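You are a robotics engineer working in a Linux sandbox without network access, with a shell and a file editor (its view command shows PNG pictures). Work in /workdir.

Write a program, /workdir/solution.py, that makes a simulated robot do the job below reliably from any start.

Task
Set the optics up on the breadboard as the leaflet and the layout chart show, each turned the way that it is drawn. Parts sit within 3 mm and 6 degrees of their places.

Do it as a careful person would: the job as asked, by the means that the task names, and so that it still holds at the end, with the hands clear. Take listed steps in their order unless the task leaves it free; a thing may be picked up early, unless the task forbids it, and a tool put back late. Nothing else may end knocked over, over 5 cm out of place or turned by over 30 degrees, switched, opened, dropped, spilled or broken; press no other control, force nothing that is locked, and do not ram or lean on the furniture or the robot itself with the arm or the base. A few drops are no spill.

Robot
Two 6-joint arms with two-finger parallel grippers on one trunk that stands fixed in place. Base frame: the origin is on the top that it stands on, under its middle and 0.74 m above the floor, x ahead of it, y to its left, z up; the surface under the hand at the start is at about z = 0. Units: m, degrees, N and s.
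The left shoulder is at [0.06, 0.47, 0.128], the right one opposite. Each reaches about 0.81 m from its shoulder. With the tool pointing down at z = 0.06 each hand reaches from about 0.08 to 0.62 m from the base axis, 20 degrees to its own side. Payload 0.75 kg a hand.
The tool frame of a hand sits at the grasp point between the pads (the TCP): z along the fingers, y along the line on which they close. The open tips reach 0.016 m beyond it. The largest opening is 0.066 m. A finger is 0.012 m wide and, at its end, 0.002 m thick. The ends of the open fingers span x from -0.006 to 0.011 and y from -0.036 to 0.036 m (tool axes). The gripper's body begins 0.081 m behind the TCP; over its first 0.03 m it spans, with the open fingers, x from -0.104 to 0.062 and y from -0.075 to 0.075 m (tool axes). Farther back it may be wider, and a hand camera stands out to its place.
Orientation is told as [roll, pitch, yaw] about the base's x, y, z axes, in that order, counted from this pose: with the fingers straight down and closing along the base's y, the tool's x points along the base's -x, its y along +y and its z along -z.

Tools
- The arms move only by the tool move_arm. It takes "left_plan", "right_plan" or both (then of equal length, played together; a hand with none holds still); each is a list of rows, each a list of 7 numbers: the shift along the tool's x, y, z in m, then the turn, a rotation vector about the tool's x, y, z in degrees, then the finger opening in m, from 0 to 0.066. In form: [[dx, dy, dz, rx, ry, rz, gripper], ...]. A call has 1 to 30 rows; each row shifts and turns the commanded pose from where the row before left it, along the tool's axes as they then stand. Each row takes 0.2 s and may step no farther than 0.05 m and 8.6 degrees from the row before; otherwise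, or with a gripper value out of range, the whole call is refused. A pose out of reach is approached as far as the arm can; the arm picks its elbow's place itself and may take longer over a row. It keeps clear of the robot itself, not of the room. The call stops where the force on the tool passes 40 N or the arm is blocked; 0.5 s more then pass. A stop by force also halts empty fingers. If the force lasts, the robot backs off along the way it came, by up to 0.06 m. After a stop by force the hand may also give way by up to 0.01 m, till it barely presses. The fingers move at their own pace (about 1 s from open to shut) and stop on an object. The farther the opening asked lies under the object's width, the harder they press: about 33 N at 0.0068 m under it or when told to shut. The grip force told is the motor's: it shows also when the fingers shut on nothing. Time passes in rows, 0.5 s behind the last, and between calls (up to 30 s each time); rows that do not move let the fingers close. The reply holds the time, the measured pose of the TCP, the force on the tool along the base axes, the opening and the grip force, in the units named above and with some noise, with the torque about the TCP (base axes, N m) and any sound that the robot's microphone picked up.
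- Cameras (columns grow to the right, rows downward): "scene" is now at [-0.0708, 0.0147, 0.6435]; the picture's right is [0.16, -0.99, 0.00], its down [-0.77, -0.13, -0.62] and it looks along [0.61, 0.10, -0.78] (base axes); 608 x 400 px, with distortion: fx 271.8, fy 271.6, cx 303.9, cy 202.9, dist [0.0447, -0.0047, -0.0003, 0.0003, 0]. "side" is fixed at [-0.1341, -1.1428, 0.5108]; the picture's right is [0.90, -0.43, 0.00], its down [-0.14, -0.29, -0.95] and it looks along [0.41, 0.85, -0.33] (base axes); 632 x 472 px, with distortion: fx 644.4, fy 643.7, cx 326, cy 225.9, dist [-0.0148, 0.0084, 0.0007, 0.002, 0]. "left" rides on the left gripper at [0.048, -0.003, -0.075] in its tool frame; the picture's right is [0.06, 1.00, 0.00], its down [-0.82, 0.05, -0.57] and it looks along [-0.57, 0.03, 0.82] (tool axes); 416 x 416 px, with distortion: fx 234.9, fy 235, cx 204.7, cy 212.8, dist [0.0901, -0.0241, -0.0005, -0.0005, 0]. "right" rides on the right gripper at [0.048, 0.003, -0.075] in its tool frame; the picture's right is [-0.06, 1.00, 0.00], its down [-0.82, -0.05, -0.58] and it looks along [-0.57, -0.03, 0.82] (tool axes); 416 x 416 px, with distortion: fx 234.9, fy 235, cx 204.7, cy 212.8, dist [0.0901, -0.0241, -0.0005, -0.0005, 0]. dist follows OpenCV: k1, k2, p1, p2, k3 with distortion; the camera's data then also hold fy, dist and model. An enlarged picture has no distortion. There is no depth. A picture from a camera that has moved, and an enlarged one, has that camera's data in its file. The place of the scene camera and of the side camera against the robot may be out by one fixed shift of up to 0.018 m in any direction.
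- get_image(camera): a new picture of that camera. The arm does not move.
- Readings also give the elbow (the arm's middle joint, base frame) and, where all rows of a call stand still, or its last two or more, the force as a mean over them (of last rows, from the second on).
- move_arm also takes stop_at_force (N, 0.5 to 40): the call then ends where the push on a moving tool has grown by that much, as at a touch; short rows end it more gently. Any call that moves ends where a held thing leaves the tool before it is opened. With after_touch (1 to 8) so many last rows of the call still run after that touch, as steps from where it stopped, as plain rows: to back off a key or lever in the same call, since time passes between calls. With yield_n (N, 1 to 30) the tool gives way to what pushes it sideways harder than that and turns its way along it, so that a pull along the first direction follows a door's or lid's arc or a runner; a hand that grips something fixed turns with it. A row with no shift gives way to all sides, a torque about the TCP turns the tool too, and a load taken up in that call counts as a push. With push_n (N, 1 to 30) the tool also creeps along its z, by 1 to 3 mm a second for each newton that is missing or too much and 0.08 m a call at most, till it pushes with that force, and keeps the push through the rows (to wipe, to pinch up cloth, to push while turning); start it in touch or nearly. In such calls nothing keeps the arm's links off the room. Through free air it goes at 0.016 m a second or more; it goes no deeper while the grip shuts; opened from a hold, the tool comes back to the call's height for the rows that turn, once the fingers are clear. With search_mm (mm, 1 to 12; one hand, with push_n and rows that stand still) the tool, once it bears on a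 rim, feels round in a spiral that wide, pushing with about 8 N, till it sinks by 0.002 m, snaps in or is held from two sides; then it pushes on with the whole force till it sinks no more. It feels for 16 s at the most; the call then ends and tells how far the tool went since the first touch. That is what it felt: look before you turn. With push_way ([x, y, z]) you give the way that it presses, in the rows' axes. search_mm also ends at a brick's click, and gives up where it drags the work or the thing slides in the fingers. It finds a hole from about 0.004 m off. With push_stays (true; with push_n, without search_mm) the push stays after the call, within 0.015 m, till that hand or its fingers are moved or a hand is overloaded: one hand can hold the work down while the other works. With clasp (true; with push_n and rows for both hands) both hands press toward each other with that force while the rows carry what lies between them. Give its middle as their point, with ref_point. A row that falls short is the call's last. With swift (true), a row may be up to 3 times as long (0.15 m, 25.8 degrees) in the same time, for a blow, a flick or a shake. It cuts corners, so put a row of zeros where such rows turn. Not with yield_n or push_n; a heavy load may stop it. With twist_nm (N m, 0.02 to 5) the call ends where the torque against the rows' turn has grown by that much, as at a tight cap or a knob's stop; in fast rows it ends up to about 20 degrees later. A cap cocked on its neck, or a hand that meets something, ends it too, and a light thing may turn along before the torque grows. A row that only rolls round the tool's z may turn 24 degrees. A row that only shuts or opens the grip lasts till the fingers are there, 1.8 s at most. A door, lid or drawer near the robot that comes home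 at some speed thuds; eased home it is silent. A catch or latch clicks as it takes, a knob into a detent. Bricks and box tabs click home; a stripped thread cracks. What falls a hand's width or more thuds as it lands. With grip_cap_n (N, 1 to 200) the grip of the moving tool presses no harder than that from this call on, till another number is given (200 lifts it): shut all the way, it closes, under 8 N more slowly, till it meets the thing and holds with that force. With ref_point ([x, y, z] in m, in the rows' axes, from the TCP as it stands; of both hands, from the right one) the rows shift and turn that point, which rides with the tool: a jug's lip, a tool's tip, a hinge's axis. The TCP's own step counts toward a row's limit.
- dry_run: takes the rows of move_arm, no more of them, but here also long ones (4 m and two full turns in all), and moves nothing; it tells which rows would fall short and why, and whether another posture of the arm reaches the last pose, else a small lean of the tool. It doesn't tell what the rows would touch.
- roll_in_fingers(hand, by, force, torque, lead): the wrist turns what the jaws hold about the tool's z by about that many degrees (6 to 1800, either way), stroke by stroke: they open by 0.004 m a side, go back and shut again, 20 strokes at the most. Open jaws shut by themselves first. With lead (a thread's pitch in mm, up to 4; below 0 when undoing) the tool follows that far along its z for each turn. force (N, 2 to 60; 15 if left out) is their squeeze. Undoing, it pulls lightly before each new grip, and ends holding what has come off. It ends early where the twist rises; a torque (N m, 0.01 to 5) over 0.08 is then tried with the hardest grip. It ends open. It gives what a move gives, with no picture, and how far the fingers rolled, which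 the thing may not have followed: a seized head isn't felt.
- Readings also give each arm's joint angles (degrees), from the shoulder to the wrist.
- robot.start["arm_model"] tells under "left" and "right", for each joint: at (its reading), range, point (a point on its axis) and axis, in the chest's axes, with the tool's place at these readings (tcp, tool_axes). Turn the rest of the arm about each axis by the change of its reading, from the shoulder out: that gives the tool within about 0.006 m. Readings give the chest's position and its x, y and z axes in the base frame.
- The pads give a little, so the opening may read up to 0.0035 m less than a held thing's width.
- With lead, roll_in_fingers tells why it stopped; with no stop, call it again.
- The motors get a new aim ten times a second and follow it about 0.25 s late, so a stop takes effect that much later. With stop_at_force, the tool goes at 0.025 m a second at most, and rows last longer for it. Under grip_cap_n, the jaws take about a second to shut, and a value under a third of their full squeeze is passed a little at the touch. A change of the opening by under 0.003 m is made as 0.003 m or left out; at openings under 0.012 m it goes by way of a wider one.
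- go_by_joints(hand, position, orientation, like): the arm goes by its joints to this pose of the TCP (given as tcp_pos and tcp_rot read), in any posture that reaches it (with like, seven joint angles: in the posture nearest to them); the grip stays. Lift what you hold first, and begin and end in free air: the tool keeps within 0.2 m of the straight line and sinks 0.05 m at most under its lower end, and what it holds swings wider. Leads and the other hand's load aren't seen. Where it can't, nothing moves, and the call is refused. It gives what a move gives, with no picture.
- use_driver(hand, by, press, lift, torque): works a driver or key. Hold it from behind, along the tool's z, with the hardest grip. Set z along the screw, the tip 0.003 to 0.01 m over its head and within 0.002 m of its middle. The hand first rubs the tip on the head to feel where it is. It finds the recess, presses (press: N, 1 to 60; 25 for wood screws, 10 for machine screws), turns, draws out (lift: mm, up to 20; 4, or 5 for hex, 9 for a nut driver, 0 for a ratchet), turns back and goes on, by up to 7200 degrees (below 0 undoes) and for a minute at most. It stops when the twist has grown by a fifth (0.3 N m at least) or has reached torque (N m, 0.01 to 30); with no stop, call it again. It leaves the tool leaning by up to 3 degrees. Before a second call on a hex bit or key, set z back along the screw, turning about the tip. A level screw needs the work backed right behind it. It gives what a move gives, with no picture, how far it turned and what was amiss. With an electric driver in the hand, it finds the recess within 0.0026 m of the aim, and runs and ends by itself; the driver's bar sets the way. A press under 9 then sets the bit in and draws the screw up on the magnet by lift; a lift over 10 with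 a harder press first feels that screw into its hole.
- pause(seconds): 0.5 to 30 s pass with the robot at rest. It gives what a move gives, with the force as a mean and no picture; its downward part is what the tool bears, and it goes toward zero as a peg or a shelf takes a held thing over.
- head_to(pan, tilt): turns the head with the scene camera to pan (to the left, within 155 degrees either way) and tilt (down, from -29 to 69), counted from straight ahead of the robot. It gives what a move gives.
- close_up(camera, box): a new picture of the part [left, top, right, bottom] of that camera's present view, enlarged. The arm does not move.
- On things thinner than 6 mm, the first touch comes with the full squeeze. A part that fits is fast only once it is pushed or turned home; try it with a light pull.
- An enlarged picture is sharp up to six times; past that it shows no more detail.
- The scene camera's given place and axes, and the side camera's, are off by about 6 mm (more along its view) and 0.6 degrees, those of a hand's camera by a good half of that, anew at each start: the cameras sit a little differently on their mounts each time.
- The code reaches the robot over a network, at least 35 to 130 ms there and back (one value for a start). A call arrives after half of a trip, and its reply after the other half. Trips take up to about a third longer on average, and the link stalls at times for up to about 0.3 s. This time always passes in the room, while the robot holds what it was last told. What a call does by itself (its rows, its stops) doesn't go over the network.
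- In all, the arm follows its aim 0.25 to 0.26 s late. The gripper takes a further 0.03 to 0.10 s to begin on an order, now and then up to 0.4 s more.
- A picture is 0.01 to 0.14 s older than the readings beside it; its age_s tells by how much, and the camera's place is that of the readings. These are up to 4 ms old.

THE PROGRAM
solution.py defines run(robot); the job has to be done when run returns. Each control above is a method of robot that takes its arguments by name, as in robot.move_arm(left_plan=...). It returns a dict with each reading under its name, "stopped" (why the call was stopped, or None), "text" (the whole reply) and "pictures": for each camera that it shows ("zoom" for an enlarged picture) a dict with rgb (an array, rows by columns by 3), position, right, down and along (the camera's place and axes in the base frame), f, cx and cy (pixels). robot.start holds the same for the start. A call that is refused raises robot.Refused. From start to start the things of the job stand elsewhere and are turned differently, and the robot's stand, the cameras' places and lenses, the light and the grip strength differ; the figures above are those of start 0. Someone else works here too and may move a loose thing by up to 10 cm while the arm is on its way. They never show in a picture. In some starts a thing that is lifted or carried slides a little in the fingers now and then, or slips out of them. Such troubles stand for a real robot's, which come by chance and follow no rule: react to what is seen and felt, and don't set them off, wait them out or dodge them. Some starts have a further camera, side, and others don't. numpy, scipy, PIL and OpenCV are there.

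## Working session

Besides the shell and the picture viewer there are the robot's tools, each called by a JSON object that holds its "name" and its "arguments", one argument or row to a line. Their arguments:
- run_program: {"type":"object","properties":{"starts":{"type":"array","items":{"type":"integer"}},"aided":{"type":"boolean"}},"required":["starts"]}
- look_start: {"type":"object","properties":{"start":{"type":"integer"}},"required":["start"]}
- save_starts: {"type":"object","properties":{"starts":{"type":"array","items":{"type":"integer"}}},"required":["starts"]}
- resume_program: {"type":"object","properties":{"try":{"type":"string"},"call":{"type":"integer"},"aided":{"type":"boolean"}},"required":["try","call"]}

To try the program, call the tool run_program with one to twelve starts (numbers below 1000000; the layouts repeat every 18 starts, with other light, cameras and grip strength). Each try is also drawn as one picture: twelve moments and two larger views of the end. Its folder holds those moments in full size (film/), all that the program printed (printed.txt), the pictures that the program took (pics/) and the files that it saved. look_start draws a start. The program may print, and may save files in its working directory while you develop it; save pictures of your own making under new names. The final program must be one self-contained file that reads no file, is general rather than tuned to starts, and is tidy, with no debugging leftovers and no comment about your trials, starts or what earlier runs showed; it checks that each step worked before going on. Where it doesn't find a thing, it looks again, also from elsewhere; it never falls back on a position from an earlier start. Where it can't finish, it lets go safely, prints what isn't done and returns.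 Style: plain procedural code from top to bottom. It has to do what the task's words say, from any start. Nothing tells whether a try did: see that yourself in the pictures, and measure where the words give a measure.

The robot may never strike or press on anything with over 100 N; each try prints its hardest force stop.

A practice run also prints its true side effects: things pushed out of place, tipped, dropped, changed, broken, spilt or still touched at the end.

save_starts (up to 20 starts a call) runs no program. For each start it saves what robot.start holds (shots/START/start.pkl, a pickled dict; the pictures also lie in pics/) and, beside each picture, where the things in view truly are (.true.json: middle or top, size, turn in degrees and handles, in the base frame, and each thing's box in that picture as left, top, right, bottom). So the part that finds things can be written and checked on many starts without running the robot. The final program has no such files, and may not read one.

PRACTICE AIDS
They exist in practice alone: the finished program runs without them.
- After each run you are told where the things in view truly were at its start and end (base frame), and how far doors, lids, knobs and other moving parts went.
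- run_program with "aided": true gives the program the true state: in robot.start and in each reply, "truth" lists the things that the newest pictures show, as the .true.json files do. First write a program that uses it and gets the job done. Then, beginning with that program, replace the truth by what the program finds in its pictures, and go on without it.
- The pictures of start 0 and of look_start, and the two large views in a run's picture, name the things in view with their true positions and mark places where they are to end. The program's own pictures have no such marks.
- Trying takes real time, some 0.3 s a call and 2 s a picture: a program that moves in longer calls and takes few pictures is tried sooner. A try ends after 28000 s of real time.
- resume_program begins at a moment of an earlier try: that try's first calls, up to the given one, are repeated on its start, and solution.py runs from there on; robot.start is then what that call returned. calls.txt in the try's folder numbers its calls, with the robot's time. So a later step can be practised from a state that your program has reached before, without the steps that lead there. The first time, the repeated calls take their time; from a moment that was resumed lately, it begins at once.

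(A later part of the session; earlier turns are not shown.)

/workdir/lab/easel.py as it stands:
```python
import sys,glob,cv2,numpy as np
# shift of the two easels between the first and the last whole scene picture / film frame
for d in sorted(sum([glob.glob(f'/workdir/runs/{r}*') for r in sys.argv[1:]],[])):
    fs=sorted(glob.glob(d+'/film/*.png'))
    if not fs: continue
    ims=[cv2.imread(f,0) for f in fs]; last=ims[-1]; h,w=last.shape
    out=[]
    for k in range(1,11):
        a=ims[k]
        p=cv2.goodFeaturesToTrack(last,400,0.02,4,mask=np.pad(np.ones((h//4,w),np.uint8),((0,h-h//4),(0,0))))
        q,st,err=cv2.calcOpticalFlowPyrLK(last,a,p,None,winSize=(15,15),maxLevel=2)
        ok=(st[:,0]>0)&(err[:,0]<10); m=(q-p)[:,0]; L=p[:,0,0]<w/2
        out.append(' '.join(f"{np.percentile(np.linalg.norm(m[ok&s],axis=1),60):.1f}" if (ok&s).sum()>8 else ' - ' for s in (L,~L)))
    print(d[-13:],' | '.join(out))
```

```bash
cd /workdir/lab && export OMP_NUM_THREADS=1 OPENBLAS_NUM_THREADS=1 && python easel.py 059
```

```text
/059_start522 0.2 0.4 | 0.3 0.3 | 0.2 0.4 | 0.2 0.3 | 0.3 0.4 | 0.2 0.3 | 0.2 0.3 | 0.2 0.3 | 0.2 0.3 | 0.2 0.3
/059_start523 0.2 0.3 | 0.1 0.3 | 0.1 0.3 | 0.2 0.3 | 0.1 0.2 | 0.1 0.3 | 0.1 0.3 | 0.1 0.3 | 0.1 0.3 | 0.1 0.3
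/059_start524 0.1 0.2 | 0.1 0.2 | 0.1 0.2 | 0.1 0.2 | 0.1 0.2 | 0.2 0.2 | 0.1 0.2 | 0.1 0.2 | 0.1 0.2 | 0.1 0.2
/059_start525 0.2 0.3 | 0.4 0.2 | 0.2 0.2 | 0.2 0.2 | 0.2 0.3 | 0.2 0.3 | 0.1 0.3 | 0.2 0.3 | 0.2 0.2 | 0.1 0.3
/059_start526 0.2 0.3 | 0.2 0.3 | 0.2 0.3 | 0.2 0.3 | 0.2 0.3 | 0.2 0.3 | 0.2 0.3 | 0.2 0.3 | 0.2 0.3 | 0.2 0.3
/059_start527 0.1 0.2 | 0.1 0.2 | 0.1 0.2 | 0.1 0.2 | 0.2 0.2 | 0.1 0.2 | 0.1 0.2 | 0.1 0.2 | 0.2 0.3 | 0.1 0.3
```

View /workdir/runs/059_start524/film.png

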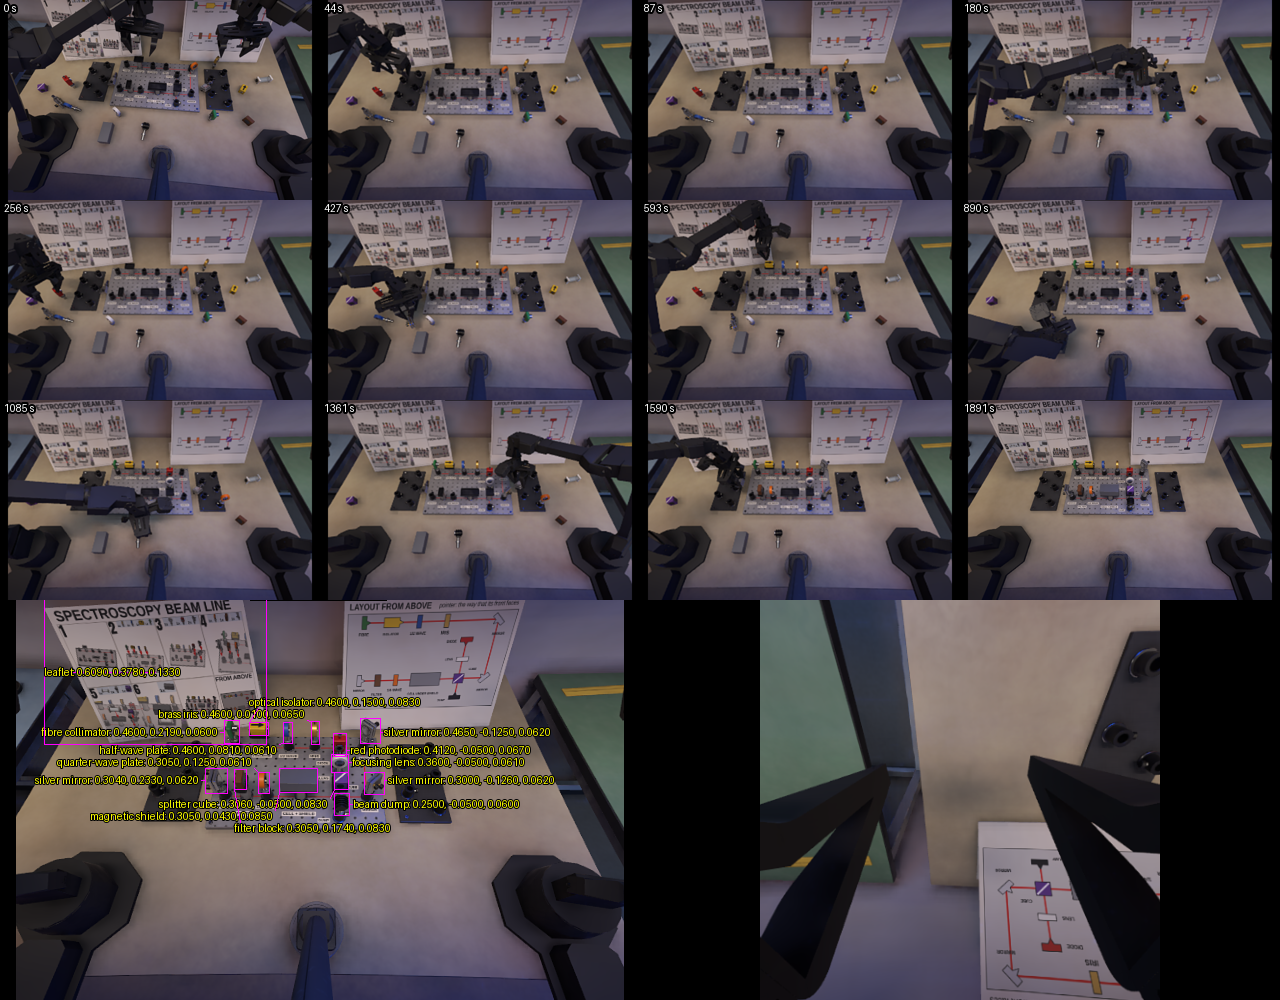

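```bash
cd /workdir; cmp solution.py lab/solution_v6.py && echo same
```

```text
same
```

{"name": "run_program", "arguments": {
  "starts": [528,529,530,531,532,533]
}}

```text
start 528: the program ran to its end; ended at 1439 s after 1168 calls; force stops 0; side effects: none; picture: runs/060_start528/film.png
truly, at the start (base frame, m): fibre collimator middle [0.531, -0.142, 0.039], turned -80.0 degrees; half-wave plate middle [0.234, 0.243, 0.053], turned 145.0 degrees; brass iris middle [0.53, -0.06, 0.045], turned 15.0 degrees; silver mirror middle [0.224, 0.4, 0.019], turned -7.0 degrees; silver mirror middle [0.204, -0.136, 0.019], turned -179.0 degrees; silver mirror middle [0.523, 0.219, 0.012], turned -154.0 degrees; quarter-wave plate middle [0.418, -0.058, 0.053], turned 173.0 degrees; focusing lens middle [0.421, 0.401, 0.049], turned -85.0 degrees; red photodiode middle [0.2, 0.35, 0.047], turned 135.0 degrees; beam dump middle [0.381, -0.334, 0.039], turned -145.0 degrees; optical isolator middle [0.457, -0.335, 0.013], turned 33.0 degrees; splitter cube middle [0.399, 0.623, 0.015], turned -9.0 degrees; vapour cell middle [0.121, -0.226, 0.014], turned -63.0 degrees; magnetic shield middle [0.401, 0.545, 0.017], turned -4.0 degrees; filter block middle [0.342, -0.393, 0.018], turned -79.0 degrees; layout chart middle [0.669, -0.125, 0.133], turned -90.0 degrees
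truly, at the end (base frame, m): fibre collimator middle [0.46, 0.269, 0.06], turned 0.0 degrees; half-wave plate middle [0.46, 0.131, 0.061], turned -177.0 degrees; brass iris middle [0.46, 0.061, 0.065], turned -1.0 degrees; silver mirror middle [0.466, -0.075, 0.062], turned -135.0 degrees; silver mirror middle [0.299, -0.075, 0.062], turned 136.0 degrees; silver mirror middle [0.305, 0.283, 0.062], turned 0.0 degrees; quarter-wave plate middle [0.305, 0.174, 0.061], turned 180.0 degrees; focusing lens middle [0.36, 0.0, 0.061], turned 90.0 degrees; red photodiode middle [0.412, 0.0, 0.067], turned -90.0 degrees; beam dump middle [0.249, 0.0, 0.06], turned 90.0 degrees; optical isolator middle [0.46, 0.2, 0.083], turned -90.0 degrees; splitter cube middle [0.305, 0.0, 0.083], turned -90.0 degrees; vapour cell middle [0.305, 0.092, 0.083], turned 90.0 degrees; magnetic shield middle [0.306, 0.091, 0.085], turned -90.0 degrees; filter block middle [0.305, 0.224, 0.083], turned -1.0 degrees; leaflet middle [0.642, 0.333, 0.133], turned -88.0 degrees
Setback: the isolator is not where it was.
Setback: the photodiode has moved.
Setback: the photodiode has moved.
Setback: the left arm stopped in row 1 (left hand): the held thing left the tool; the commanded pose is now the measured one.
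Setback: the mirror has slipped out of the fingers.
Setback: the beam dump has moved.
All parts are set up as the chart shows.

start 529: the program ran to its end; ended at 1790 s after 1374 calls; force stops 0; side effects: none; picture: runs/060_start529/film.png
truly, at the start (base frame, m): fibre collimator middle [0.185, -0.417, 0.039], turned -104.0 degrees; half-wave plate middle [0.207, 0.295, 0.041], turned 30.0 degrees; brass iris middle [0.538, -0.037, 0.045], turned 43.0 degrees; silver mirror middle [0.204, 0.437, 0.012], turned 7.0 degrees; silver mirror middle [0.247, -0.499, 0.019], turned -16.0 degrees; silver mirror middle [0.348, 0.062, 0.029], turned -15.0 degrees; quarter-wave plate middle [0.202, -0.142, 0.041], turned 119.0 degrees; focusing lens middle [0.383, 0.151, 0.053], turned -52.0 degrees; red photodiode middle [0.511, 0.08, 0.047], turned 86.0 degrees; beam dump middle [0.289, -0.381, 0.039], turned -97.0 degrees; optical isolator middle [0.102, -0.178, 0.013], turned 128.0 degrees; splitter cube middle [0.259, 0.534, 0.015], turned 38.0 degrees; vapour cell middle [0.128, -0.278, 0.014], turned -31.0 degrees; magnetic shield middle [0.484, 0.484, 0.017], turned 43.0 degrees; filter block middle [0.42, -0.37, 0.018], turned -41.0 degrees; leaflet middle [0.659, 0.283, 0.133], turned -90.0 degrees
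truly, at the end (base frame, m): fibre collimator middle [0.46, 0.219, 0.06], turned 0.0 degrees; half-wave plate middle [0.46, 0.08, 0.061], turned 179.0 degrees; brass iris middle [0.46, 0.01, 0.065], turned -2.0 degrees; silver mirror middle [0.299, -0.126, 0.062], turned 135.0 degrees; silver mirror middle [0.466, -0.125, 0.062], turned -135.0 degrees; silver mirror middle [0.305, 0.233, 0.062], turned 0.0 degrees; quarter-wave plate middle [0.305, 0.124, 0.061], turned 178.0 degrees; focusing lens middle [0.36, -0.05, 0.061], turned -90.0 degrees; red photodiode middle [0.411, -0.05, 0.067], turned -90.0 degrees; beam dump middle [0.249, -0.05, 0.06], turned 90.0 degrees; optical isolator middle [0.46, 0.15, 0.083], turned -90.0 degrees; splitter cube middle [0.305, -0.05, 0.083], turned 90.0 degrees; vapour cell middle [0.305, 0.042, 0.083], turned 90.0 degrees; magnetic shield middle [0.306, 0.042, 0.085], turned -90.0 degrees; filter block middle [0.305, 0.174, 0.083], turned 180.0 degrees
Setback: the lens is not where it was.
All parts are set up as the chart shows.

start 530: the program ran to its end; ended at 1694 s after 1290 calls; force stops 0; side effects: none; picture: runs/060_start530/film.png
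truly, at the start (base frame, m): fibre collimator middle [0.5, -0.483, 0.039], turned 111.0 degrees; half-wave plate middle [0.521, 0.152, 0.041], turned -36.0 degrees; brass iris middle [0.23, -0.15, 0.057], turned -47.0 degrees; silver mirror middle [0.498, 0.283, 0.016], turned 173.0 degrees; silver mirror middle [0.531, -0.137, 0.017], turned -162.0 degrees; silver mirror middle [0.368, 0.028, 0.029], turned -135.0 degrees; quarter-wave plate middle [0.197, -0.435, 0.041], turned -29.0 degrees; focusing lens middle [0.319, 0.197, 0.053], turned 14.0 degrees; red photodiode middle [0.408, 0.406, 0.047], turned 68.0 degrees; beam dump middle [0.457, -0.121, 0.052], turned -163.0 degrees; optical isolator middle [0.358, -0.448, 0.013], turned 139.0 degrees; splitter cube middle [0.464, 0.474, 0.015], turned -117.0 degrees; vapour cell middle [0.523, -0.379, 0.014], turned 65.0 degrees; magnetic shield middle [0.325, 0.468, 0.017], turned -48.0 degrees; filter block middle [0.264, -0.418, 0.018], turned -97.0 degrees; leaflet middle [0.67, 0.225, 0.133], turned -90.0 degrees
truly, at the end (base frame, m): fibre collimator middle [0.46, 0.169, 0.06], turned -1.0 degrees; half-wave plate middle [0.46, 0.03, 0.061], turned 0.0 degrees; brass iris middle [0.46, -0.04, 0.065], turned 0.0 degrees; silver mirror middle [0.466, -0.175, 0.062], turned -135.0 degrees; silver mirror middle [0.305, 0.183, 0.062], turned 0.0 degrees; silver mirror middle [0.3, -0.176, 0.062], turned 135.0 degrees; quarter-wave plate middle [0.305, 0.074, 0.061], turned 180.0 degrees; focusing lens middle [0.36, -0.1, 0.061], turned 89.0 degrees; red photodiode middle [0.411, -0.1, 0.067], turned -90.0 degrees; beam dump middle [0.25, -0.1, 0.06], turned 90.0 degrees; optical isolator middle [0.46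, 0.1, 0.083], turned -90.0 degrees; splitter cube middle [0.305, -0.1, 0.083], turned 90.0 degrees; vapour cell middle [0.305, -0.008, 0.083], turned -90.0 degrees; magnetic shield middle [0.304, -0.008, 0.085], turned -90.0 degrees; filter block middle [0.305, 0.124, 0.083], turned -180.0 degrees
Setback: the filter does not go in.
Setback: the right arm stopped in row 5 (right hand): the held thing left the tool; the commanded pose is now the measured one.
Setback: the mirror has slipped out of the fingers.
All parts are set up as the chart shows.

start 531: the program ran to its end; ended at 1442 s after 1168 calls; force stops 0; side effects: none; picture: runs/060_start531/film.png
truly, at the start (base frame, m): fibre collimator middle [0.232, -0.017, 0.052], turned 53.0 degrees; half-wave plate middle [0.231, 0.24, 0.041], turned -95.0 degrees; brass iris middle [0.451, -0.285, 0.045], turned 42.0 degrees; silver mirror middle [0.357, 0.156, 0.026], turned -177.0 degrees; silver mirror middle [0.272, -0.279, 0.019], turned 86.0 degrees; silver mirror middle [0.233, 0.404, 0.019], turned -94.0 degrees; quarter-wave plate middle [0.191, -0.458, 0.041], turned -57.0 degrees; focusing lens middle [0.411, 0.436, 0.041], turned 131.0 degrees; red photodiode middle [0.52, 0.126, 0.047], turned -21.0 degrees; beam dump middle [0.395, -0.382, 0.047], turned 96.0 degrees; optical isolator middle [0.157, -0.287, 0.013], turned 42.0 degrees; splitter cube middle [0.169, 0.384, 0.015], turned 104.0 degrees; vapour cell middle [0.308, -0.521, 0.014], turned 85.0 degrees; magnetic shield middle [0.481, 0.36, 0.017], turned 7.0 degrees; filter block middle [0.524, -0.335, 0.018], turned -167.0 degrees; layout chart middle [0.669, -0.275, 0.133], turned -90.0 degrees
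truly, at the end (base frame, m): fibre collimator middle [0.46, 0.119, 0.06], turned 0.0 degrees; half-wave plate middle [0.46, -0.02, 0.061], turned 179.0 degrees; brass iris middle [0.46, -0.09, 0.065], turned 0.0 degrees; silver mirror middle [0.305, 0.133, 0.062], turned 0.0 degrees; silver mirror middle [0.465, -0.226, 0.062], turned -135.0 degrees; silver mirror middle [0.3, -0.226, 0.062], turned 135.0 degrees; quarter-wave plate middle [0.305, 0.024, 0.061], turned 180.0 degrees; focusing lens middle [0.36, -0.15, 0.061], turned 89.0 degrees; red photodiode middle [0.412, -0.15, 0.067], turned -90.0 degrees; beam dump middle [0.249, -0.15, 0.06], turned 90.0 degrees; optical isolator middle [0.46, 0.05, 0.083], turned -90.0 degrees; splitter cube middle [0.305, -0.15, 0.083], turned -90.0 degrees; vapour cell middle [0.305, -0.058, 0.083], turned 90.0 degrees; magnetic shield middle [0.306, -0.058, 0.085], turned -90.0 degrees; filter block middle [0.305, 0.074, 0.083], turned -180.0 degrees
Setback: the right arm stopped in row 14 (right hand): the held thing left the tool; the commanded pose is now the measured one.
Setback: the photodiode has slipped out of the fingers.
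Setback: the vapour cell is not where it was.
All parts are set up as the chart shows.

start 532: the program ran to its end; ended at 1440 s after 1078 calls; force stops 0; side effects: none; picture: runs/060_start532/film.png
truly, at the start (base frame, m): fibre collimator middle [0.373, -0.325, 0.039], turned 6.0 degrees; half-wave plate middle [0.183, 0.424, 0.049], turned 33.0 degrees; brass iris middle [0.162, 0.073, 0.057], turned 81.0 degrees; silver mirror middle [0.067, 0.2, 0.019], turned -3.0 degrees; silver mirror middle [0.255, -0.074, 0.029], turned -178.0 degrees; silver mirror middle [0.394, 0.448, 0.017], turned 2.0 degrees; quarter-wave plate middle [0.422, -0.037, 0.041], turned 34.0 degrees; focusing lens middle [0.091, 0.091, 0.041], turned 86.0 degrees; red photodiode middle [0.355, 0.548, 0.047], turned 69.0 degrees; beam dump middle [0.279, 0.094, 0.052], turned -93.0 degrees; optical isolator middle [0.193, -0.317, 0.013], turned -46.0 degrees; splitter cube middle [-0.019, 0.258, 0.015], turned 135.0 degrees; vapour cell middle [0.008, -0.262, 0.014], turned 100.0 degrees; magnetic shield middle [0.22, 0.573, 0.017], turned 66.0 degrees; filter block middle [0.23, -0.404, 0.018], turned 91.0 degrees; leaflet middle [0.521, 0.362, 0.133], turned -81.0 degrees
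truly, at the end (base frame, m): fibre collimator middle [0.36, 0.269, 0.06], turned 0.0 degrees; half-wave plate middle [0.36, 0.13, 0.061], turned -180.0 degrees; brass iris middle [0.36, 0.06, 0.065], turned 0.0 degrees; silver mirror middle [0.199, -0.075, 0.062], turned 135.0 degrees; silver mirror middle [0.365, -0.076, 0.062], turned -135.0 degrees; silver mirror middle [0.205, 0.283, 0.062], turned 0.0 degrees; quarter-wave plate middle [0.205, 0.174, 0.061], turned 0.0 degrees; focusing lens middle [0.26, 0.0, 0.061], turned -90.0 degrees; red photodiode middle [0.312, 0.0, 0.067], turned -90.0 degrees; beam dump middle [0.15, 0.0, 0.06], turned 90.0 degrees; optical isolator middle [0.36, 0.2, 0.083], turned -90.0 degrees; splitter cube middle [0.205, 0.0, 0.083], turned 90.0 degrees; vapour cell middle [0.205, 0.092, 0.083], turned 90.0 degrees; magnetic shield middle [0.205, 0.092, 0.085], turned -90.0 degrees; filter block middle [0.205, 0.224, 0.083], turned 0.0 degrees; leaflet middle [0.522, 0.362, 0.133], turned -81.0 degrees
All parts are set up as the chart shows.

start 533: the program ran to its end; ended at 1687 s after 1347 calls; force stops 0; side effects: none; picture: runs/060_start533/film.png
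truly, at the start (base frame, m): fibre collimator middle [0.427, -0.028, 0.052], turned 84.0 degrees; half-wave plate middle [0.457, 0.262, 0.049], turned -166.0 degrees; brass iris middle [0.24, -0.122, 0.057], turned -166.0 degrees; silver mirror middle [0.38, 0.392, 0.019], turned 8.0 degrees; silver mirror middle [0.537, -0.153, 0.016], turned 163.0 degrees; silver mirror middle [0.362, 0.049, 0.029], turned 59.0 degrees; quarter-wave plate middle [0.382, -0.121, 0.053], turned 117.0 degrees; focusing lens middle [0.178, 0.329, 0.041], turned 23.0 degrees; red photodiode middle [0.517, 0.213, 0.047], turned 55.0 degrees; beam dump middle [0.537, -0.343, 0.039], turned 78.0 degrees; optical isolator middle [0.298, -0.503, 0.013], turned 164.0 degrees; splitter cube middle [0.474, 0.373, 0.015], turned -83.0 degrees; vapour cell middle [0.423, -0.474, 0.014], turned 8.0 degrees; magnetic shield middle [0.138, 0.138, 0.017], turned 81.0 degrees; filter block middle [0.524, -0.254, 0.018], turned 52.0 degrees; layout chart middle [0.671, -0.275, 0.133], turned -90.0 degrees
truly, at the end (base frame, m): fibre collimator middle [0.46, 0.119, 0.06], turned 0.0 degrees; half-wave plate middle [0.46, -0.02, 0.061], turned 180.0 degrees; brass iris middle [0.46, -0.09, 0.065], turned -180.0 degrees; silver mirror middle [0.466, -0.226, 0.062], turned -135.0 degrees; silver mirror middle [0.305, 0.133, 0.062], turned 0.0 degrees; silver mirror middle [0.299, -0.225, 0.062], turned 135.0 degrees; quarter-wave plate middle [0.305, 0.024, 0.061], turned 179.0 degrees; focusing lens middle [0.36, -0.15, 0.061], turned 90.0 degrees; red photodiode middle [0.411, -0.15, 0.067], turned -90.0 degrees; beam dump middle [0.249, -0.15, 0.06], turned 90.0 degrees; optical isolator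 middle [0.46, 0.05, 0.083], turned -90.0 degrees; splitter cube middle [0.305, -0.15, 0.083], turned -90.0 degrees; vapour cell middle [0.305, -0.058, 0.083], turned 90.0 degrees; magnetic shield middle [0.305, -0.057, 0.085], turned -90.0 degrees; filter block middle [0.305, 0.074, 0.083], turned 0.0 degrees
Setback: the filter does not go in.
All parts are set up as the chart shows.
```

```bash
cd /workdir; cd lab && export OMP_NUM_THREADS=1 OPENBLAS_NUM_THREADS=1 && python easel.py 060; ls ../runs/060_start530; cd ..; grep -niE "start [0-9]|trial|earlier run|debug|todo|tried|run [0-9]" solution.py | head -20; sed -n 1,30p solution.py; sed -n 2395,2512p solution.py
```

```text
/060_start528 0.2 0.2 | 0.1 0.2 | 0.2 0.2 | 0.1 0.2 | 0.2 0.2 | 0.2 0.2 | 0.1 0.2 | 0.2 0.2 | 0.2 0.2 | 0.2 0.2
/060_start529 0.1 0.2 | 0.1 0.2 | 0.1 0.2 | 0.1 0.2 | 0.1 0.2 | 0.1 0.2 | 0.1 0.2 | 0.1 0.2 | 0.1 0.2 | 0.1 0.2
/060_start530 0.2 0.8 | 0.2 0.8 | 0.2 0.8 | 0.2 0.8 | 0.2 0.8 | 0.2 0.8 | 0.2 0.8 | 0.1 0.8 | 0.2 0.7 | 0.2 0.3
/060_start531 0.2 0.2 | 0.1 0.2 | 0.1 0.3 | 0.1 0.2 | 0.2 0.2 | 0.1 0.2 | 0.1 0.3 | 0.1 0.2 | 0.1 0.2 | 0.1 0.2
/060_start532 0.2 0.2 | 0.3 0.2 | 0.2 0.4 | 0.2 0.2 | 0.2 0.2 | 0.1 0.2 | 0.2 0.2 | 0.2 0.2 | 0.3 0.2 | 0.2 0.2
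/060_start533 0.1 0.2 | 0.1 0.2 | 0.1 0.2 | 0.1 0.2 | 0.1 0.2 | 0.1 0.2 | 0.1 0.2 | 0.1 0.2 | 0.1 0.2 | 0.1 0.2
calls.txt
film
film.png
pics
printed.txt
solution.py
1727:    tried = []
1730:        same = [middle_of(other) for other in tried if other['kind'] == kind]
1733:            tried.append(lead)
1806:# The steps in which slants of the hand are tried (degrees): the fine one where the coarse one gives nothing easy.
"""Sets the optics up on the breadboard, step by step as the leaflet shows.

The program carries shape models of the bench and of the parts. It fits them to the camera pictures, plans
collision-free pick-and-place moves among them, and checks every move by sight.

Lengths are in metres, except in the model tables, which are in millimetres. Poses are 4 x 4 matrices in the
frame of the breadboard: the origin is on the table under its middle, x points away from the robot, y to the left.
"""
import re
from collections import Counter
from functools import lru_cache

import cv2
import numpy as np
from scipy import ndimage
from scipy.optimize import least_squares
from scipy.sparse.csgraph import dijkstra
from scipy.spatial import ConvexHull
from scipy.spatial.distance import cdist
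from scipy.spatial.transform import Rotation

MM = 0.001


# ---------------------------------------------------------------------------------------------------- poses

def pose(rotation, place=(0, 0, 0)):
    """A pose, or a stack of poses, from rotation matrices and places."""
    T = np.zeros(np.broadcast_shapes(np.shape(rotation)[:-2], np.shape(place)[:-1]) + (4, 4))
    T[..., :3, :3], T[..., :3, 3], T[..., 3, 3] = rotation, place, 1
    if arm['setbacks'] < 4:
        glide(rig, arm, part['T'] @ inverse(arm['grip']))
    arm['failures'].append(tool_now(arm))
    lose(part, part['T'])
    let_go(rig, arm, part, arm['width'] + 0.001)


def set_down(rig, arm):
    """Sets the part in the hand down at its goal, or on the way there, or anywhere if neither can be done."""
    check_held(rig, arm)
    if arm['setbacks'] > 1 and length(gap(arm['held']['T'], held_pose(arm))[:3]) < 0.028:
        return put_back(rig, arm)
    move = plan(rig, arm['held'], arm['goal'], arm)
    if move['cost'] == np.inf or arm['setbacks'] > 3:
        return leave_anywhere(rig, arm)
    return place(rig, arm, move['T'])


def push_clear(rig, part):
    """Pushes a part that cannot be pinched where it lies into the open, and finds it again."""
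    arm, tool, step = plan_push(rig, part)
    park(rig, other_arm(rig, arm['hand']))
    set_fingers(rig, arm, 0)
    travel(rig, arm, joints_for(arm, tool @ shift(z=-STAND_BACK)))
    lose(part, shift(*step) @ part['T'])
    for back in (0.02, 0):
        glide(rig, arm, tool @ shift(z=-back))
        settle(rig, arm, FINGERTIP, carry(tool @ shift(z=-back), FINGERTIP), 0.002, 0.003)
    glide(rig, arm, shift(*step) @ tool, 0.005)
    glide(rig, arm, shift(*step - 0.004 * unit(step)) @ tool)
    glide(rig, arm, tool_now(arm) @ shift(z=-STAND_BACK))
    park(rig, arm)
    examine(rig, body(part['kind'], part['last'], score=0))


# ------------------------------------------------------------------------------------------------- the job

def get_bearings(rig):
    """Finds the board and the fixtures, and learns where the hands truly are."""
    fold_arms(rig)
    find_board(rig)
    view = table_map(rig)
    rig['white']['scene'] = white_level([view])
    find_easels(rig, view)
    for hand, arm in rig['arms'].items():
        rig['white'][hand] = white_level(calibrate(rig, arm))
        park(rig, arm)
    error = np.mean([arm['base'][:2, 3] - arm['given base'][:2, 3] for arm in rig['arms'].values()], axis=0)
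    for thing in rig['fixtures']:
        if thing['kind'] in ('mast', 'arm base'):
            thing['T'] = shift(*error) @ thing['T']
    rig['parts'] = [{**body(goal['kind'], None), 'mark': None, 'hemmed in': 0} for goal in GOALS]
    survey(rig, view)


def empty_hands(rig):
    for arm in rig['arms'].values():
        if arm['held']:
            arm['setbacks'] += 1
            note(rig, rig['robot'].pause(seconds=1))
            set_down(rig, arm)


def advance(rig, goal):
    """Takes stock of the table and makes one move toward the goal, if that is still open."""
    if not rig['parts']:
        get_bearings(rig)
    if any(kind not in rig['unfound'] or (goal and kind == goal['kind']) for kind in lost_kinds(rig)):
        survey(rig, table_map(rig))
    review(rig)
    if goal and goal is next_goal(rig):
        move = next_move(rig, goal)
        if move['cost'] == np.inf or move['blocker']:
            push_clear(rig, move['part'])
        else:
            pick(rig, move)
            set_down(rig, move['arm'])


def next_goal(rig):
    """The first open goal of the leaflet; within a step, one that gives trouble waits for the others."""
    return min(open_goals(rig), key=lambda goal: (goal['step'], rig['tries'][goal['name']] // 5), default=None)


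def attempt(rig, action, *arguments):
    """Carries out an action and tells whether it worked. A hand pose that went wrong is shunned from then on."""
    try:
        action(rig, *arguments)
        return True
    except (Mishap, rig['robot'].Refused, ValueError, IndexError, cv2.error) as trouble:
        print(f'Setback: {trouble}.')
        for arm in rig['arms'].values():
            if arm['attempt'] is not None:
                arm.update(failures=[*arm['failures'], arm['attempt']], attempt=None)
        return False


def withdraw(rig):
    """Sets aside whatever is still in a hand, and takes both hands clear."""
    for arm in rig['arms'].values():
        arm['goal'] = None
    empty_hands(rig)
    park_both(rig)


def run(robot):
    rig, checked = new_rig(robot), False
    while True:
        goal = next_goal(rig)
        name = goal['name'] if goal else 'last check'
        if (checked and not goal) or rig['tries'][name] >= 15:
            break
        rig['tries'][name] += 1
        checked = attempt(rig, empty_hands) and attempt(rig, advance, goal) and not goal
    any(attempt(rig, withdraw) for _ in range(6))
    left = [goal['name'] for goal in open_goals(rig)]
    print('Not done: ' + '; '.join(left) + '.' if left else 'All parts are set up as the chart shows.')
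```

View /workdir/runs/060_start530/film.png

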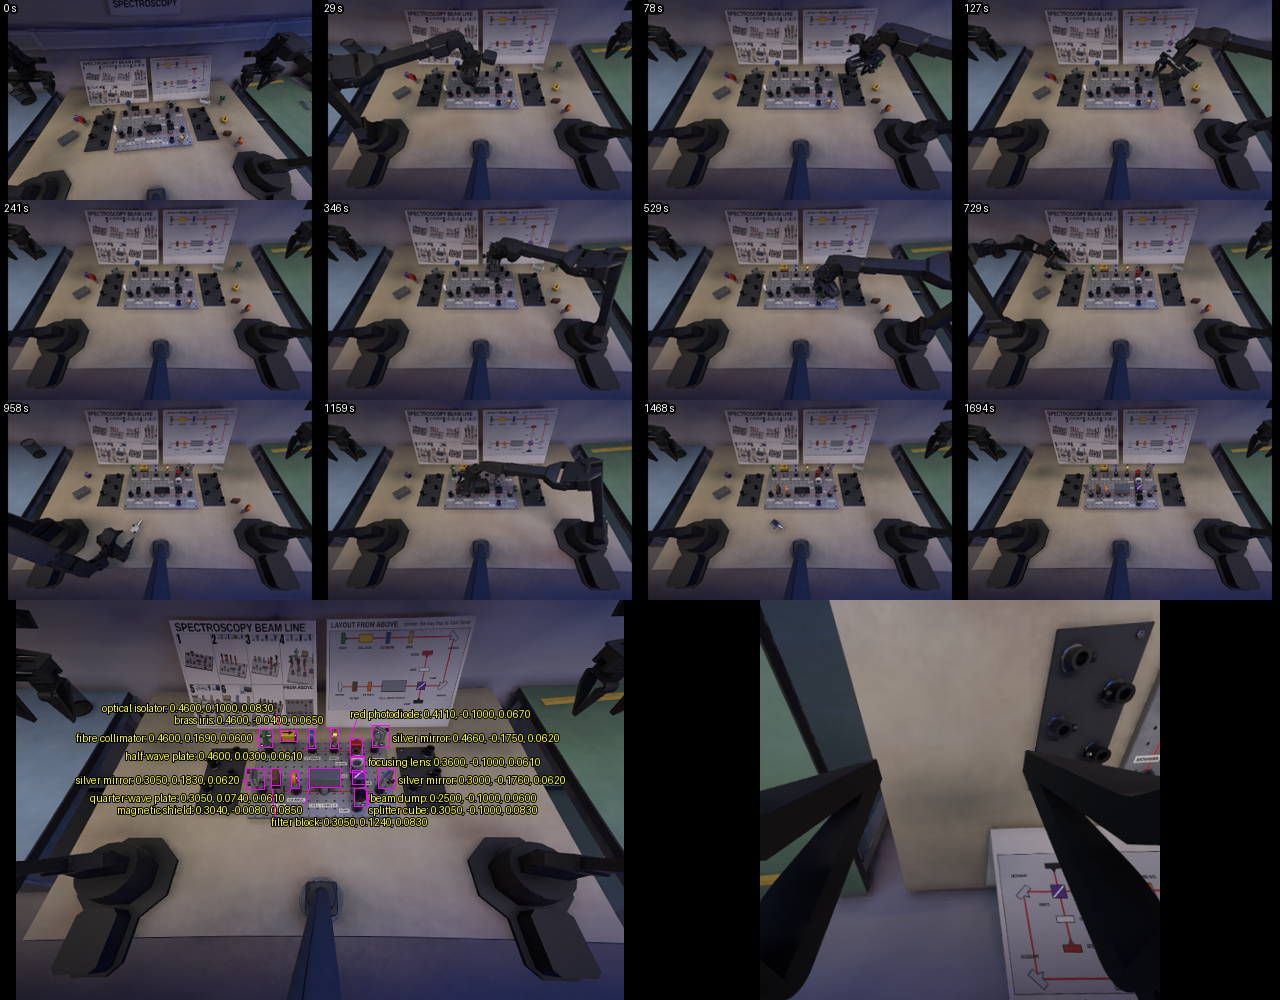

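{"name": "run_program", "arguments": {
  "starts": [534,535,536,537,538,539]
}}

```text
start 534: the program ran to its end; ended at 1480 s after 1122 calls; force stops 0; side effects: none; picture: runs/061_start534/film.png
truly, at the start (base frame, m): fibre collimator middle [0.397, -0.186, 0.052], turned 105.0 degrees; half-wave plate middle [0.187, 0.061, 0.041], turned -18.0 degrees; brass iris middle [0.474, -0.458, 0.045], turned 20.0 degrees; silver mirror middle [0.484, 0.214, 0.026], turned 118.0 degrees; silver mirror middle [0.296, -0.301, 0.024], turned -136.0 degrees; silver mirror middle [0.26, 0.349, 0.024], turned 65.0 degrees; quarter-wave plate middle [0.347, -0.069, 0.053], turned 28.0 degrees; focusing lens middle [0.346, 0.12, 0.053], turned 131.0 degrees; red photodiode middle [0.383, 0.005, 0.025], turned 92.0 degrees; beam dump middle [0.423, -0.038, 0.052], turned 83.0 degrees; optical isolator middle [0.128, -0.285, 0.013], turned 101.0 degrees; splitter cube middle [0.175, 0.276, 0.015], turned -117.0 degrees; vapour cell middle [0.211, -0.396, 0.014], turned -12.0 degrees; magnetic shield middle [0.093, 0.276, 0.017], turned -12.0 degrees; filter block middle [0.252, -0.475, 0.018], turned -46.0 degrees; layout chart middle [0.637, -0.221, 0.133], turned -96.0 degrees
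truly, at the end (base frame, m): fibre collimator middle [0.46, 0.169, 0.06], turned 0.0 degrees; half-wave plate middle [0.46, 0.03, 0.061], turned 0.0 degrees; brass iris middle [0.46, -0.04, 0.065], turned 0.0 degrees; silver mirror middle [0.305, 0.183, 0.062], turned 0.0 degrees; silver mirror middle [0.465, -0.176, 0.062], turned -135.0 degrees; silver mirror middle [0.299, -0.175, 0.062], turned 135.0 degrees; quarter-wave plate middle [0.305, 0.074, 0.061], turned 0.0 degrees; focusing lens middle [0.36, -0.1, 0.061], turned 89.0 degrees; red photodiode middle [0.412, -0.1, 0.067], turned -90.0 degrees; beam dump middle [0.25, -0.1, 0.06], turned 90.0 degrees; optical isolator middle [0.46, 0.1, 0.083], turned -90.0 degrees; splitter cube middle [0.305, -0.1, 0.083], turned 90.0 degrees; vapour cell middle [0.305, -0.008, 0.083], turned -90.0 degrees; magnetic shield middle [0.305, -0.008, 0.085], turned 89.0 degrees; filter block middle [0.305, 0.124, 0.083], turned -180.0 degrees
All parts are set up as the chart shows.

start 535: the program ran to its end; ended at 1545 s after 1135 calls; force stops 0; side effects: none; picture: runs/061_start535/film.png
truly, at the start (base frame, m): fibre collimator middle [0.092, -0.33, 0.039], turned 116.0 degrees; half-wave plate middle [0.241, 0.244, 0.053], turned -76.0 degrees; brass iris middle [0.442, -0.148, 0.045], turned -109.0 degrees; silver mirror middle [0.328, 0.329, 0.017], turned -91.0 degrees; silver mirror middle [0.436, -0.265, 0.019], turned 156.0 degrees; silver mirror middle [0.305, 0.134, 0.029], turned 137.0 degrees; quarter-wave plate middle [0.339, 0.015, 0.053], turned -28.0 degrees; focusing lens middle [0.138, 0.154, 0.053], turned -138.0 degrees; red photodiode middle [0.111, 0.066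, 0.047], turned 157.0 degrees; beam dump middle [0.259, -0.156, 0.047], turned -136.0 degrees; optical isolator middle [0.11, -0.144, 0.013], turned -2.0 degrees; splitter cube middle [0.433, 0.358, 0.015], turned 142.0 degrees; vapour cell middle [0.295, -0.346, 0.014], turned 95.0 degrees; magnetic shield middle [0.25, 0.607, 0.017], turned 170.0 degrees; filter block middle [0.424, -0.054, 0.018], turned 89.0 degrees; layout chart middle [0.569, -0.125, 0.133], turned -90.0 degrees
truly, at the end (base frame, m): fibre collimator middle [0.36, 0.269, 0.06], turned 0.0 degrees; half-wave plate middle [0.36, 0.13, 0.061], turned -1.0 degrees; brass iris middle [0.36, 0.06, 0.065], turned -1.0 degrees; silver mirror middle [0.2, -0.076, 0.062], turned 135.0 degrees; silver mirror middle [0.366, -0.075, 0.062], turned -135.0 degrees; silver mirror middle [0.205, 0.283, 0.062], turned 0.0 degrees; quarter-wave plate middle [0.205, 0.174, 0.061], turned -1.0 degrees; focusing lens middle [0.26, 0.0, 0.061], turned 90.0 degrees; red photodiode middle [0.312, 0.0, 0.067], turned -90.0 degrees; beam dump middle [0.15, 0.0, 0.06], turned 90.0 degrees; optical isolator middle [0.36, 0.2, 0.083], turned -91.0 degrees; splitter cube middle [0.205, 0.0, 0.083], turned 90.0 degrees; vapour cell middle [0.205, 0.092, 0.083], turned -90.0 degrees; magnetic shield middle [0.204, 0.092, 0.085], turned -90.0 degrees; filter block middle [0.205, 0.224, 0.083], turned 180.0 degrees; leaflet middle [0.569, 0.325, 0.133], turned -90.0 degrees
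Setback: the photodiode does not go in.
All parts are set up as the chart shows.

start 536: the program ran to its end; ended at 1799 s after 1306 calls; force stops 0; side effects: none; picture: runs/061_start536/film.png
truly, at the start (base frame, m): fibre collimator middle [0.167, -0.263, 0.039], turned -176.0 degrees; half-wave plate middle [0.453, 0.461, 0.041], turned 114.0 degrees; brass iris middle [0.312, -0.381, 0.045], turned 150.0 degrees; silver mirror middle [0.255, 0.068, 0.029], turned 65.0 degrees; silver mirror middle [0.423, 0.011, 0.029], turned 8.0 degrees; silver mirror middle [0.52, 0.476, 0.019], turned -162.0 degrees; quarter-wave plate middle [0.461, -0.085, 0.053], turned 26.0 degrees; focusing lens middle [0.369, 0.236, 0.053], turned 141.0 degrees; red photodiode middle [0.273, 0.206, 0.059], turned 52.0 degrees; beam dump middle [0.188, -0.38, 0.039], turned -70.0 degrees; optical isolator middle [0.255, -0.46, 0.013], turned -126.0 degrees; splitter cube middle [0.344, 0.532, 0.015], turned 27.0 degrees; vapour cell middle [0.433, -0.458, 0.014], turned 38.0 degrees; magnetic shield middle [0.492, 0.57, 0.017], turned 108.0 degrees; filter block middle [0.43, -0.339, 0.018], turned -139.0 degrees; leaflet middle [0.669, 0.275, 0.133], turned -90.0 degrees
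truly, at the end (base frame, m): fibre collimator middle [0.46, 0.219, 0.06], turned 0.0 degrees; half-wave plate middle [0.46, 0.081, 0.061], turned -3.0 degrees; brass iris middle [0.46, 0.01, 0.065], turned 1.0 degrees; silver mirror middle [0.299, -0.125, 0.062], turned 135.0 degrees; silver mirror middle [0.305, 0.233, 0.062], turned 0.0 degrees; silver mirror middle [0.466, -0.125, 0.062], turned -135.0 degrees; quarter-wave plate middle [0.305, 0.124, 0.061], turned 1.0 degrees; focusing lens middle [0.36, -0.05, 0.061], turned 90.0 degrees; red photodiode middle [0.411, -0.05, 0.067], turned -90.0 degrees; beam dump middle [0.249, -0.05, 0.06], turned 90.0 degrees; optical isolator middle [0.46, 0.15, 0.083], turned -90.0 degrees; splitter cube middle [0.305, -0.05, 0.083], turned 89.0 degrees; vapour cell middle [0.305, 0.042, 0.083], turned 90.0 degrees; magnetic shield middle [0.305, 0.043, 0.085], turned -90.0 degrees; filter block middle [0.305, 0.174, 0.083], turned -179.0 degrees
Setback: the left arm stopped in row 5 (left hand): the held thing left the tool; the commanded pose is now the measured one.
Setback: the mirror has slipped out of the fingers.
Setback: the left arm stopped in row 5 (left hand): the held thing left the tool; the commanded pose is now the measured one.
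Setback: the mirror has slipped out of the fingers.
Setback: the left arm stopped in row 5 (left hand): the held thing left the tool; the commanded pose is now the measured one.
Setback: the mirror has slipped out of the fingers.
All parts are set up as the chart shows.

start 537: the program ran to its end; ended at 1319 s after 1047 calls; force stops 0; side effects: none; picture: runs/061_start537/film.png
truly, at the start (base frame, m): fibre collimator middle [0.322, -0.362, 0.047], turned -177.0 degrees; half-wave plate middle [0.485, 0.199, 0.041], turned 54.0 degrees; brass iris middle [0.338, -0.167, 0.022], turned 175.0 degrees; silver mirror middle [0.302, 0.025, 0.029], turned 152.0 degrees; silver mirror middle [0.372, -0.061, 0.029], turned -111.0 degrees; silver mirror middle [0.217, 0.232, 0.017], turned -89.0 degrees; quarter-wave plate middle [0.481, -0.428, 0.041], turned -96.0 degrees; focusing lens middle [0.207, 0.043, 0.053], turned -159.0 degrees; red photodiode middle [0.284, 0.491, 0.047], turned -103.0 degrees; beam dump middle [0.397, -0.489, 0.039], turned -36.0 degrees; optical isolator middle [0.276, -0.455, 0.013], turned 40.0 degrees; splitter cube middle [0.106, 0.317, 0.015], turned 140.0 degrees; vapour cell middle [0.121, -0.283, 0.014], turned 33.0 degrees; magnetic shield middle [0.128, 0.171, 0.017], turned -130.0 degrees; filter block middle [0.477, -0.295, 0.018], turned 62.0 degrees; layout chart middle [0.616, -0.24, 0.133], turned -90.0 degrees
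truly, at the end (base frame, m): fibre collimator middle [0.41, 0.17, 0.06], turned 0.0 degrees; half-wave plate middle [0.41, 0.03, 0.061], turned 1.0 degrees; brass iris middle [0.41, -0.039, 0.065], turned -1.0 degrees; silver mirror middle [0.25, -0.175, 0.062], turned 134.0 degrees; silver mirror middle [0.416, -0.176, 0.062], turned -135.0 degrees; silver mirror middle [0.255, 0.183, 0.062], turned 0.0 degrees; quarter-wave plate middle [0.255, 0.074, 0.061], turned 1.0 degrees; focusing lens middle [0.311, -0.1, 0.061], turned 90.0 degrees; red photodiode middle [0.362, -0.1, 0.067], turned -90.0 degrees; beam dump middle [0.2, -0.1, 0.06], turned 90.0 degrees; optical isolator middle [0.41, 0.1, 0.083], turned -90.0 degrees; splitter cube middle [0.255, -0.1, 0.083], turned -90.0 degrees; vapour cell middle [0.255, -0.008, 0.083], turned 90.0 degrees; magnetic shield middle [0.255, -0.009, 0.085], turned -90.0 degrees; filter block middle [0.255, 0.124, 0.083], turned -180.0 degrees
Setback: the isolator is not where it was.
All parts are set up as the chart shows.

start 538: the program ran to its end; ended at 1556 s after 1160 calls; force stops 0; side effects: none; picture: runs/061_start538/film.png
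truly, at the start (base frame, m): fibre collimator middle [0.311, -0.337, 0.039], turned -1.0 degrees; half-wave plate middle [0.34, 0.317, 0.041], turned 105.0 degrees; brass iris middle [0.279, -0.274, 0.045], turned 170.0 degrees; silver mirror middle [0.369, 0.407, 0.024], turned 109.0 degrees; silver mirror middle [0.294, -0.478, 0.019], turned 21.0 degrees; silver mirror middle [0.484, 0.459, 0.019], turned 46.0 degrees; quarter-wave plate middle [0.433, -0.025, 0.053], turned 89.0 degrees; focusing lens middle [0.241, 0.587, 0.041], turned -124.0 degrees; red photodiode middle [0.444, 0.08, 0.059], turned 2.0 degrees; beam dump middle [0.464, -0.402, 0.039], turned -142.0 degrees; optical isolator middle [0.058, -0.246, 0.013], turned 137.0 degrees; splitter cube middle [0.11, 0.621, 0.015], turned -93.0 degrees; vapour cell middle [0.056, -0.111, 0.014], turned 11.0 degrees; magnetic shield middle [0.358, 0.561, 0.017], turned 54.0 degrees; filter block middle [0.055, -0.338, 0.018], turned -43.0 degrees; layout chart middle [0.608, -0.133, 0.133], turned -88.0 degrees
truly, at the end (base frame, m): fibre collimator middle [0.41, 0.269, 0.06], turned 0.0 degrees; half-wave plate middle [0.41, 0.13, 0.061], turned 180.0 degrees; brass iris middle [0.41, 0.06, 0.065], turned 4.0 degrees; silver mirror middle [0.255, 0.282, 0.062], turned 0.0 degrees; silver mirror middle [0.415, -0.076, 0.062], turned -135.0 degrees; silver mirror middle [0.249, -0.075, 0.062], turned 135.0 degrees; quarter-wave plate middle [0.255, 0.174, 0.061], turned 1.0 degrees; focusing lens middle [0.31, 0.0, 0.061], turned -90.0 degrees; red photodiode middle [0.361, 0.0, 0.067], turned -90.0 degrees; beam dump middle [0.199, 0.0, 0.06], turned 90.0 degrees; optical isolator middle [0.41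, 0.2, 0.083], turned -90.0 degrees; splitter cube middle [0.255, 0.0, 0.083], turned -90.0 degrees; magnetic shield middle [0.254, 0.093, 0.085], turned -90.0 degrees; filter block middle [0.255, 0.224, 0.083], turned 0.0 degrees; leaflet middle [0.602, 0.346, 0.133], turned -90.0 degrees
Setback: the fingers missed the photodiode.
Setback: the mirror is not where it was.
All parts are set up as the chart shows.

start 539: the program ran to its end; ended at 1667 s after 1220 calls; force stops 0; side effects: none; picture: runs/061_start539/film.png
truly, at the start (base frame, m): fibre collimator middle [0.52, -0.328, 0.039], turned -167.0 degrees; half-wave plate middle [0.209, 0.192, 0.041], turned 34.0 degrees; brass iris middle [0.542, -0.233, 0.045], turned 91.0 degrees; silver mirror middle [0.481, 0.358, 0.022], turned 73.0 degrees; silver mirror middle [0.332, -0.192, 0.023], turned -114.0 degrees; silver mirror middle [0.284, 0.424, 0.019], turned 115.0 degrees; quarter-wave plate middle [0.52, -0.395, 0.041], turned 121.0 degrees; focusing lens middle [0.269, 0.143, 0.053], turned -19.0 degrees; red photodiode middle [0.344, 0.146, 0.059], turned -164.0 degrees; beam dump middle [0.419, 0.048, 0.052], turned 2.0 degrees; optical isolator middle [0.097, -0.149, 0.013], turned 98.0 degrees; splitter cube middle [0.431, 0.49, 0.015], turned 91.0 degrees; vapour cell middle [0.166, -0.269, 0.014], turned 125.0 degrees; magnetic shield middle [0.26, 0.562, 0.017], turned -75.0 degrees; filter block middle [0.214, -0.441, 0.018], turned 162.0 degrees; layout chart middle [0.669, -0.175, 0.133], turned -90.0 degrees
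truly, at the end (base frame, m): fibre collimator middle [0.46, 0.219, 0.06], turned 0.0 degrees; half-wave plate middle [0.46, 0.08, 0.061], turned -1.0 degrees; brass iris middle [0.46, 0.01, 0.065], turned 180.0 degrees; silver mirror middle [0.3, -0.125, 0.062], turned 135.0 degrees; silver mirror middle [0.305, 0.232, 0.062], turned 0.0 degrees; silver mirror middle [0.466, -0.125, 0.062], turned -135.0 degrees; quarter-wave plate middle [0.305, 0.124, 0.061], turned 178.0 degrees; focusing lens middle [0.36, -0.05, 0.061], turned -90.0 degrees; red photodiode middle [0.412, -0.05, 0.067], turned -90.0 degrees; beam dump middle [0.25, -0.05, 0.06], turned 90.0 degrees; optical isolator middle [0.46, 0.15, 0.083], turned -90.0 degrees; splitter cube middle [0.305, -0.05, 0.083], turned 90.0 degrees; vapour cell middle [0.305, 0.042, 0.083], turned -90.0 degrees; magnetic shield middle [0.306, 0.041, 0.085], turned -90.0 degrees; filter block middle [0.305, 0.174, 0.083], turned 0.0 degrees
Setback: the isolator is not where it was.
Setback: the right arm stopped in row 1 (right hand): the held thing left the tool; the commanded pose is now the measured one.
Setback: the mirror has slipped out of the fingers.
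All parts are set up as the chart shows.
```

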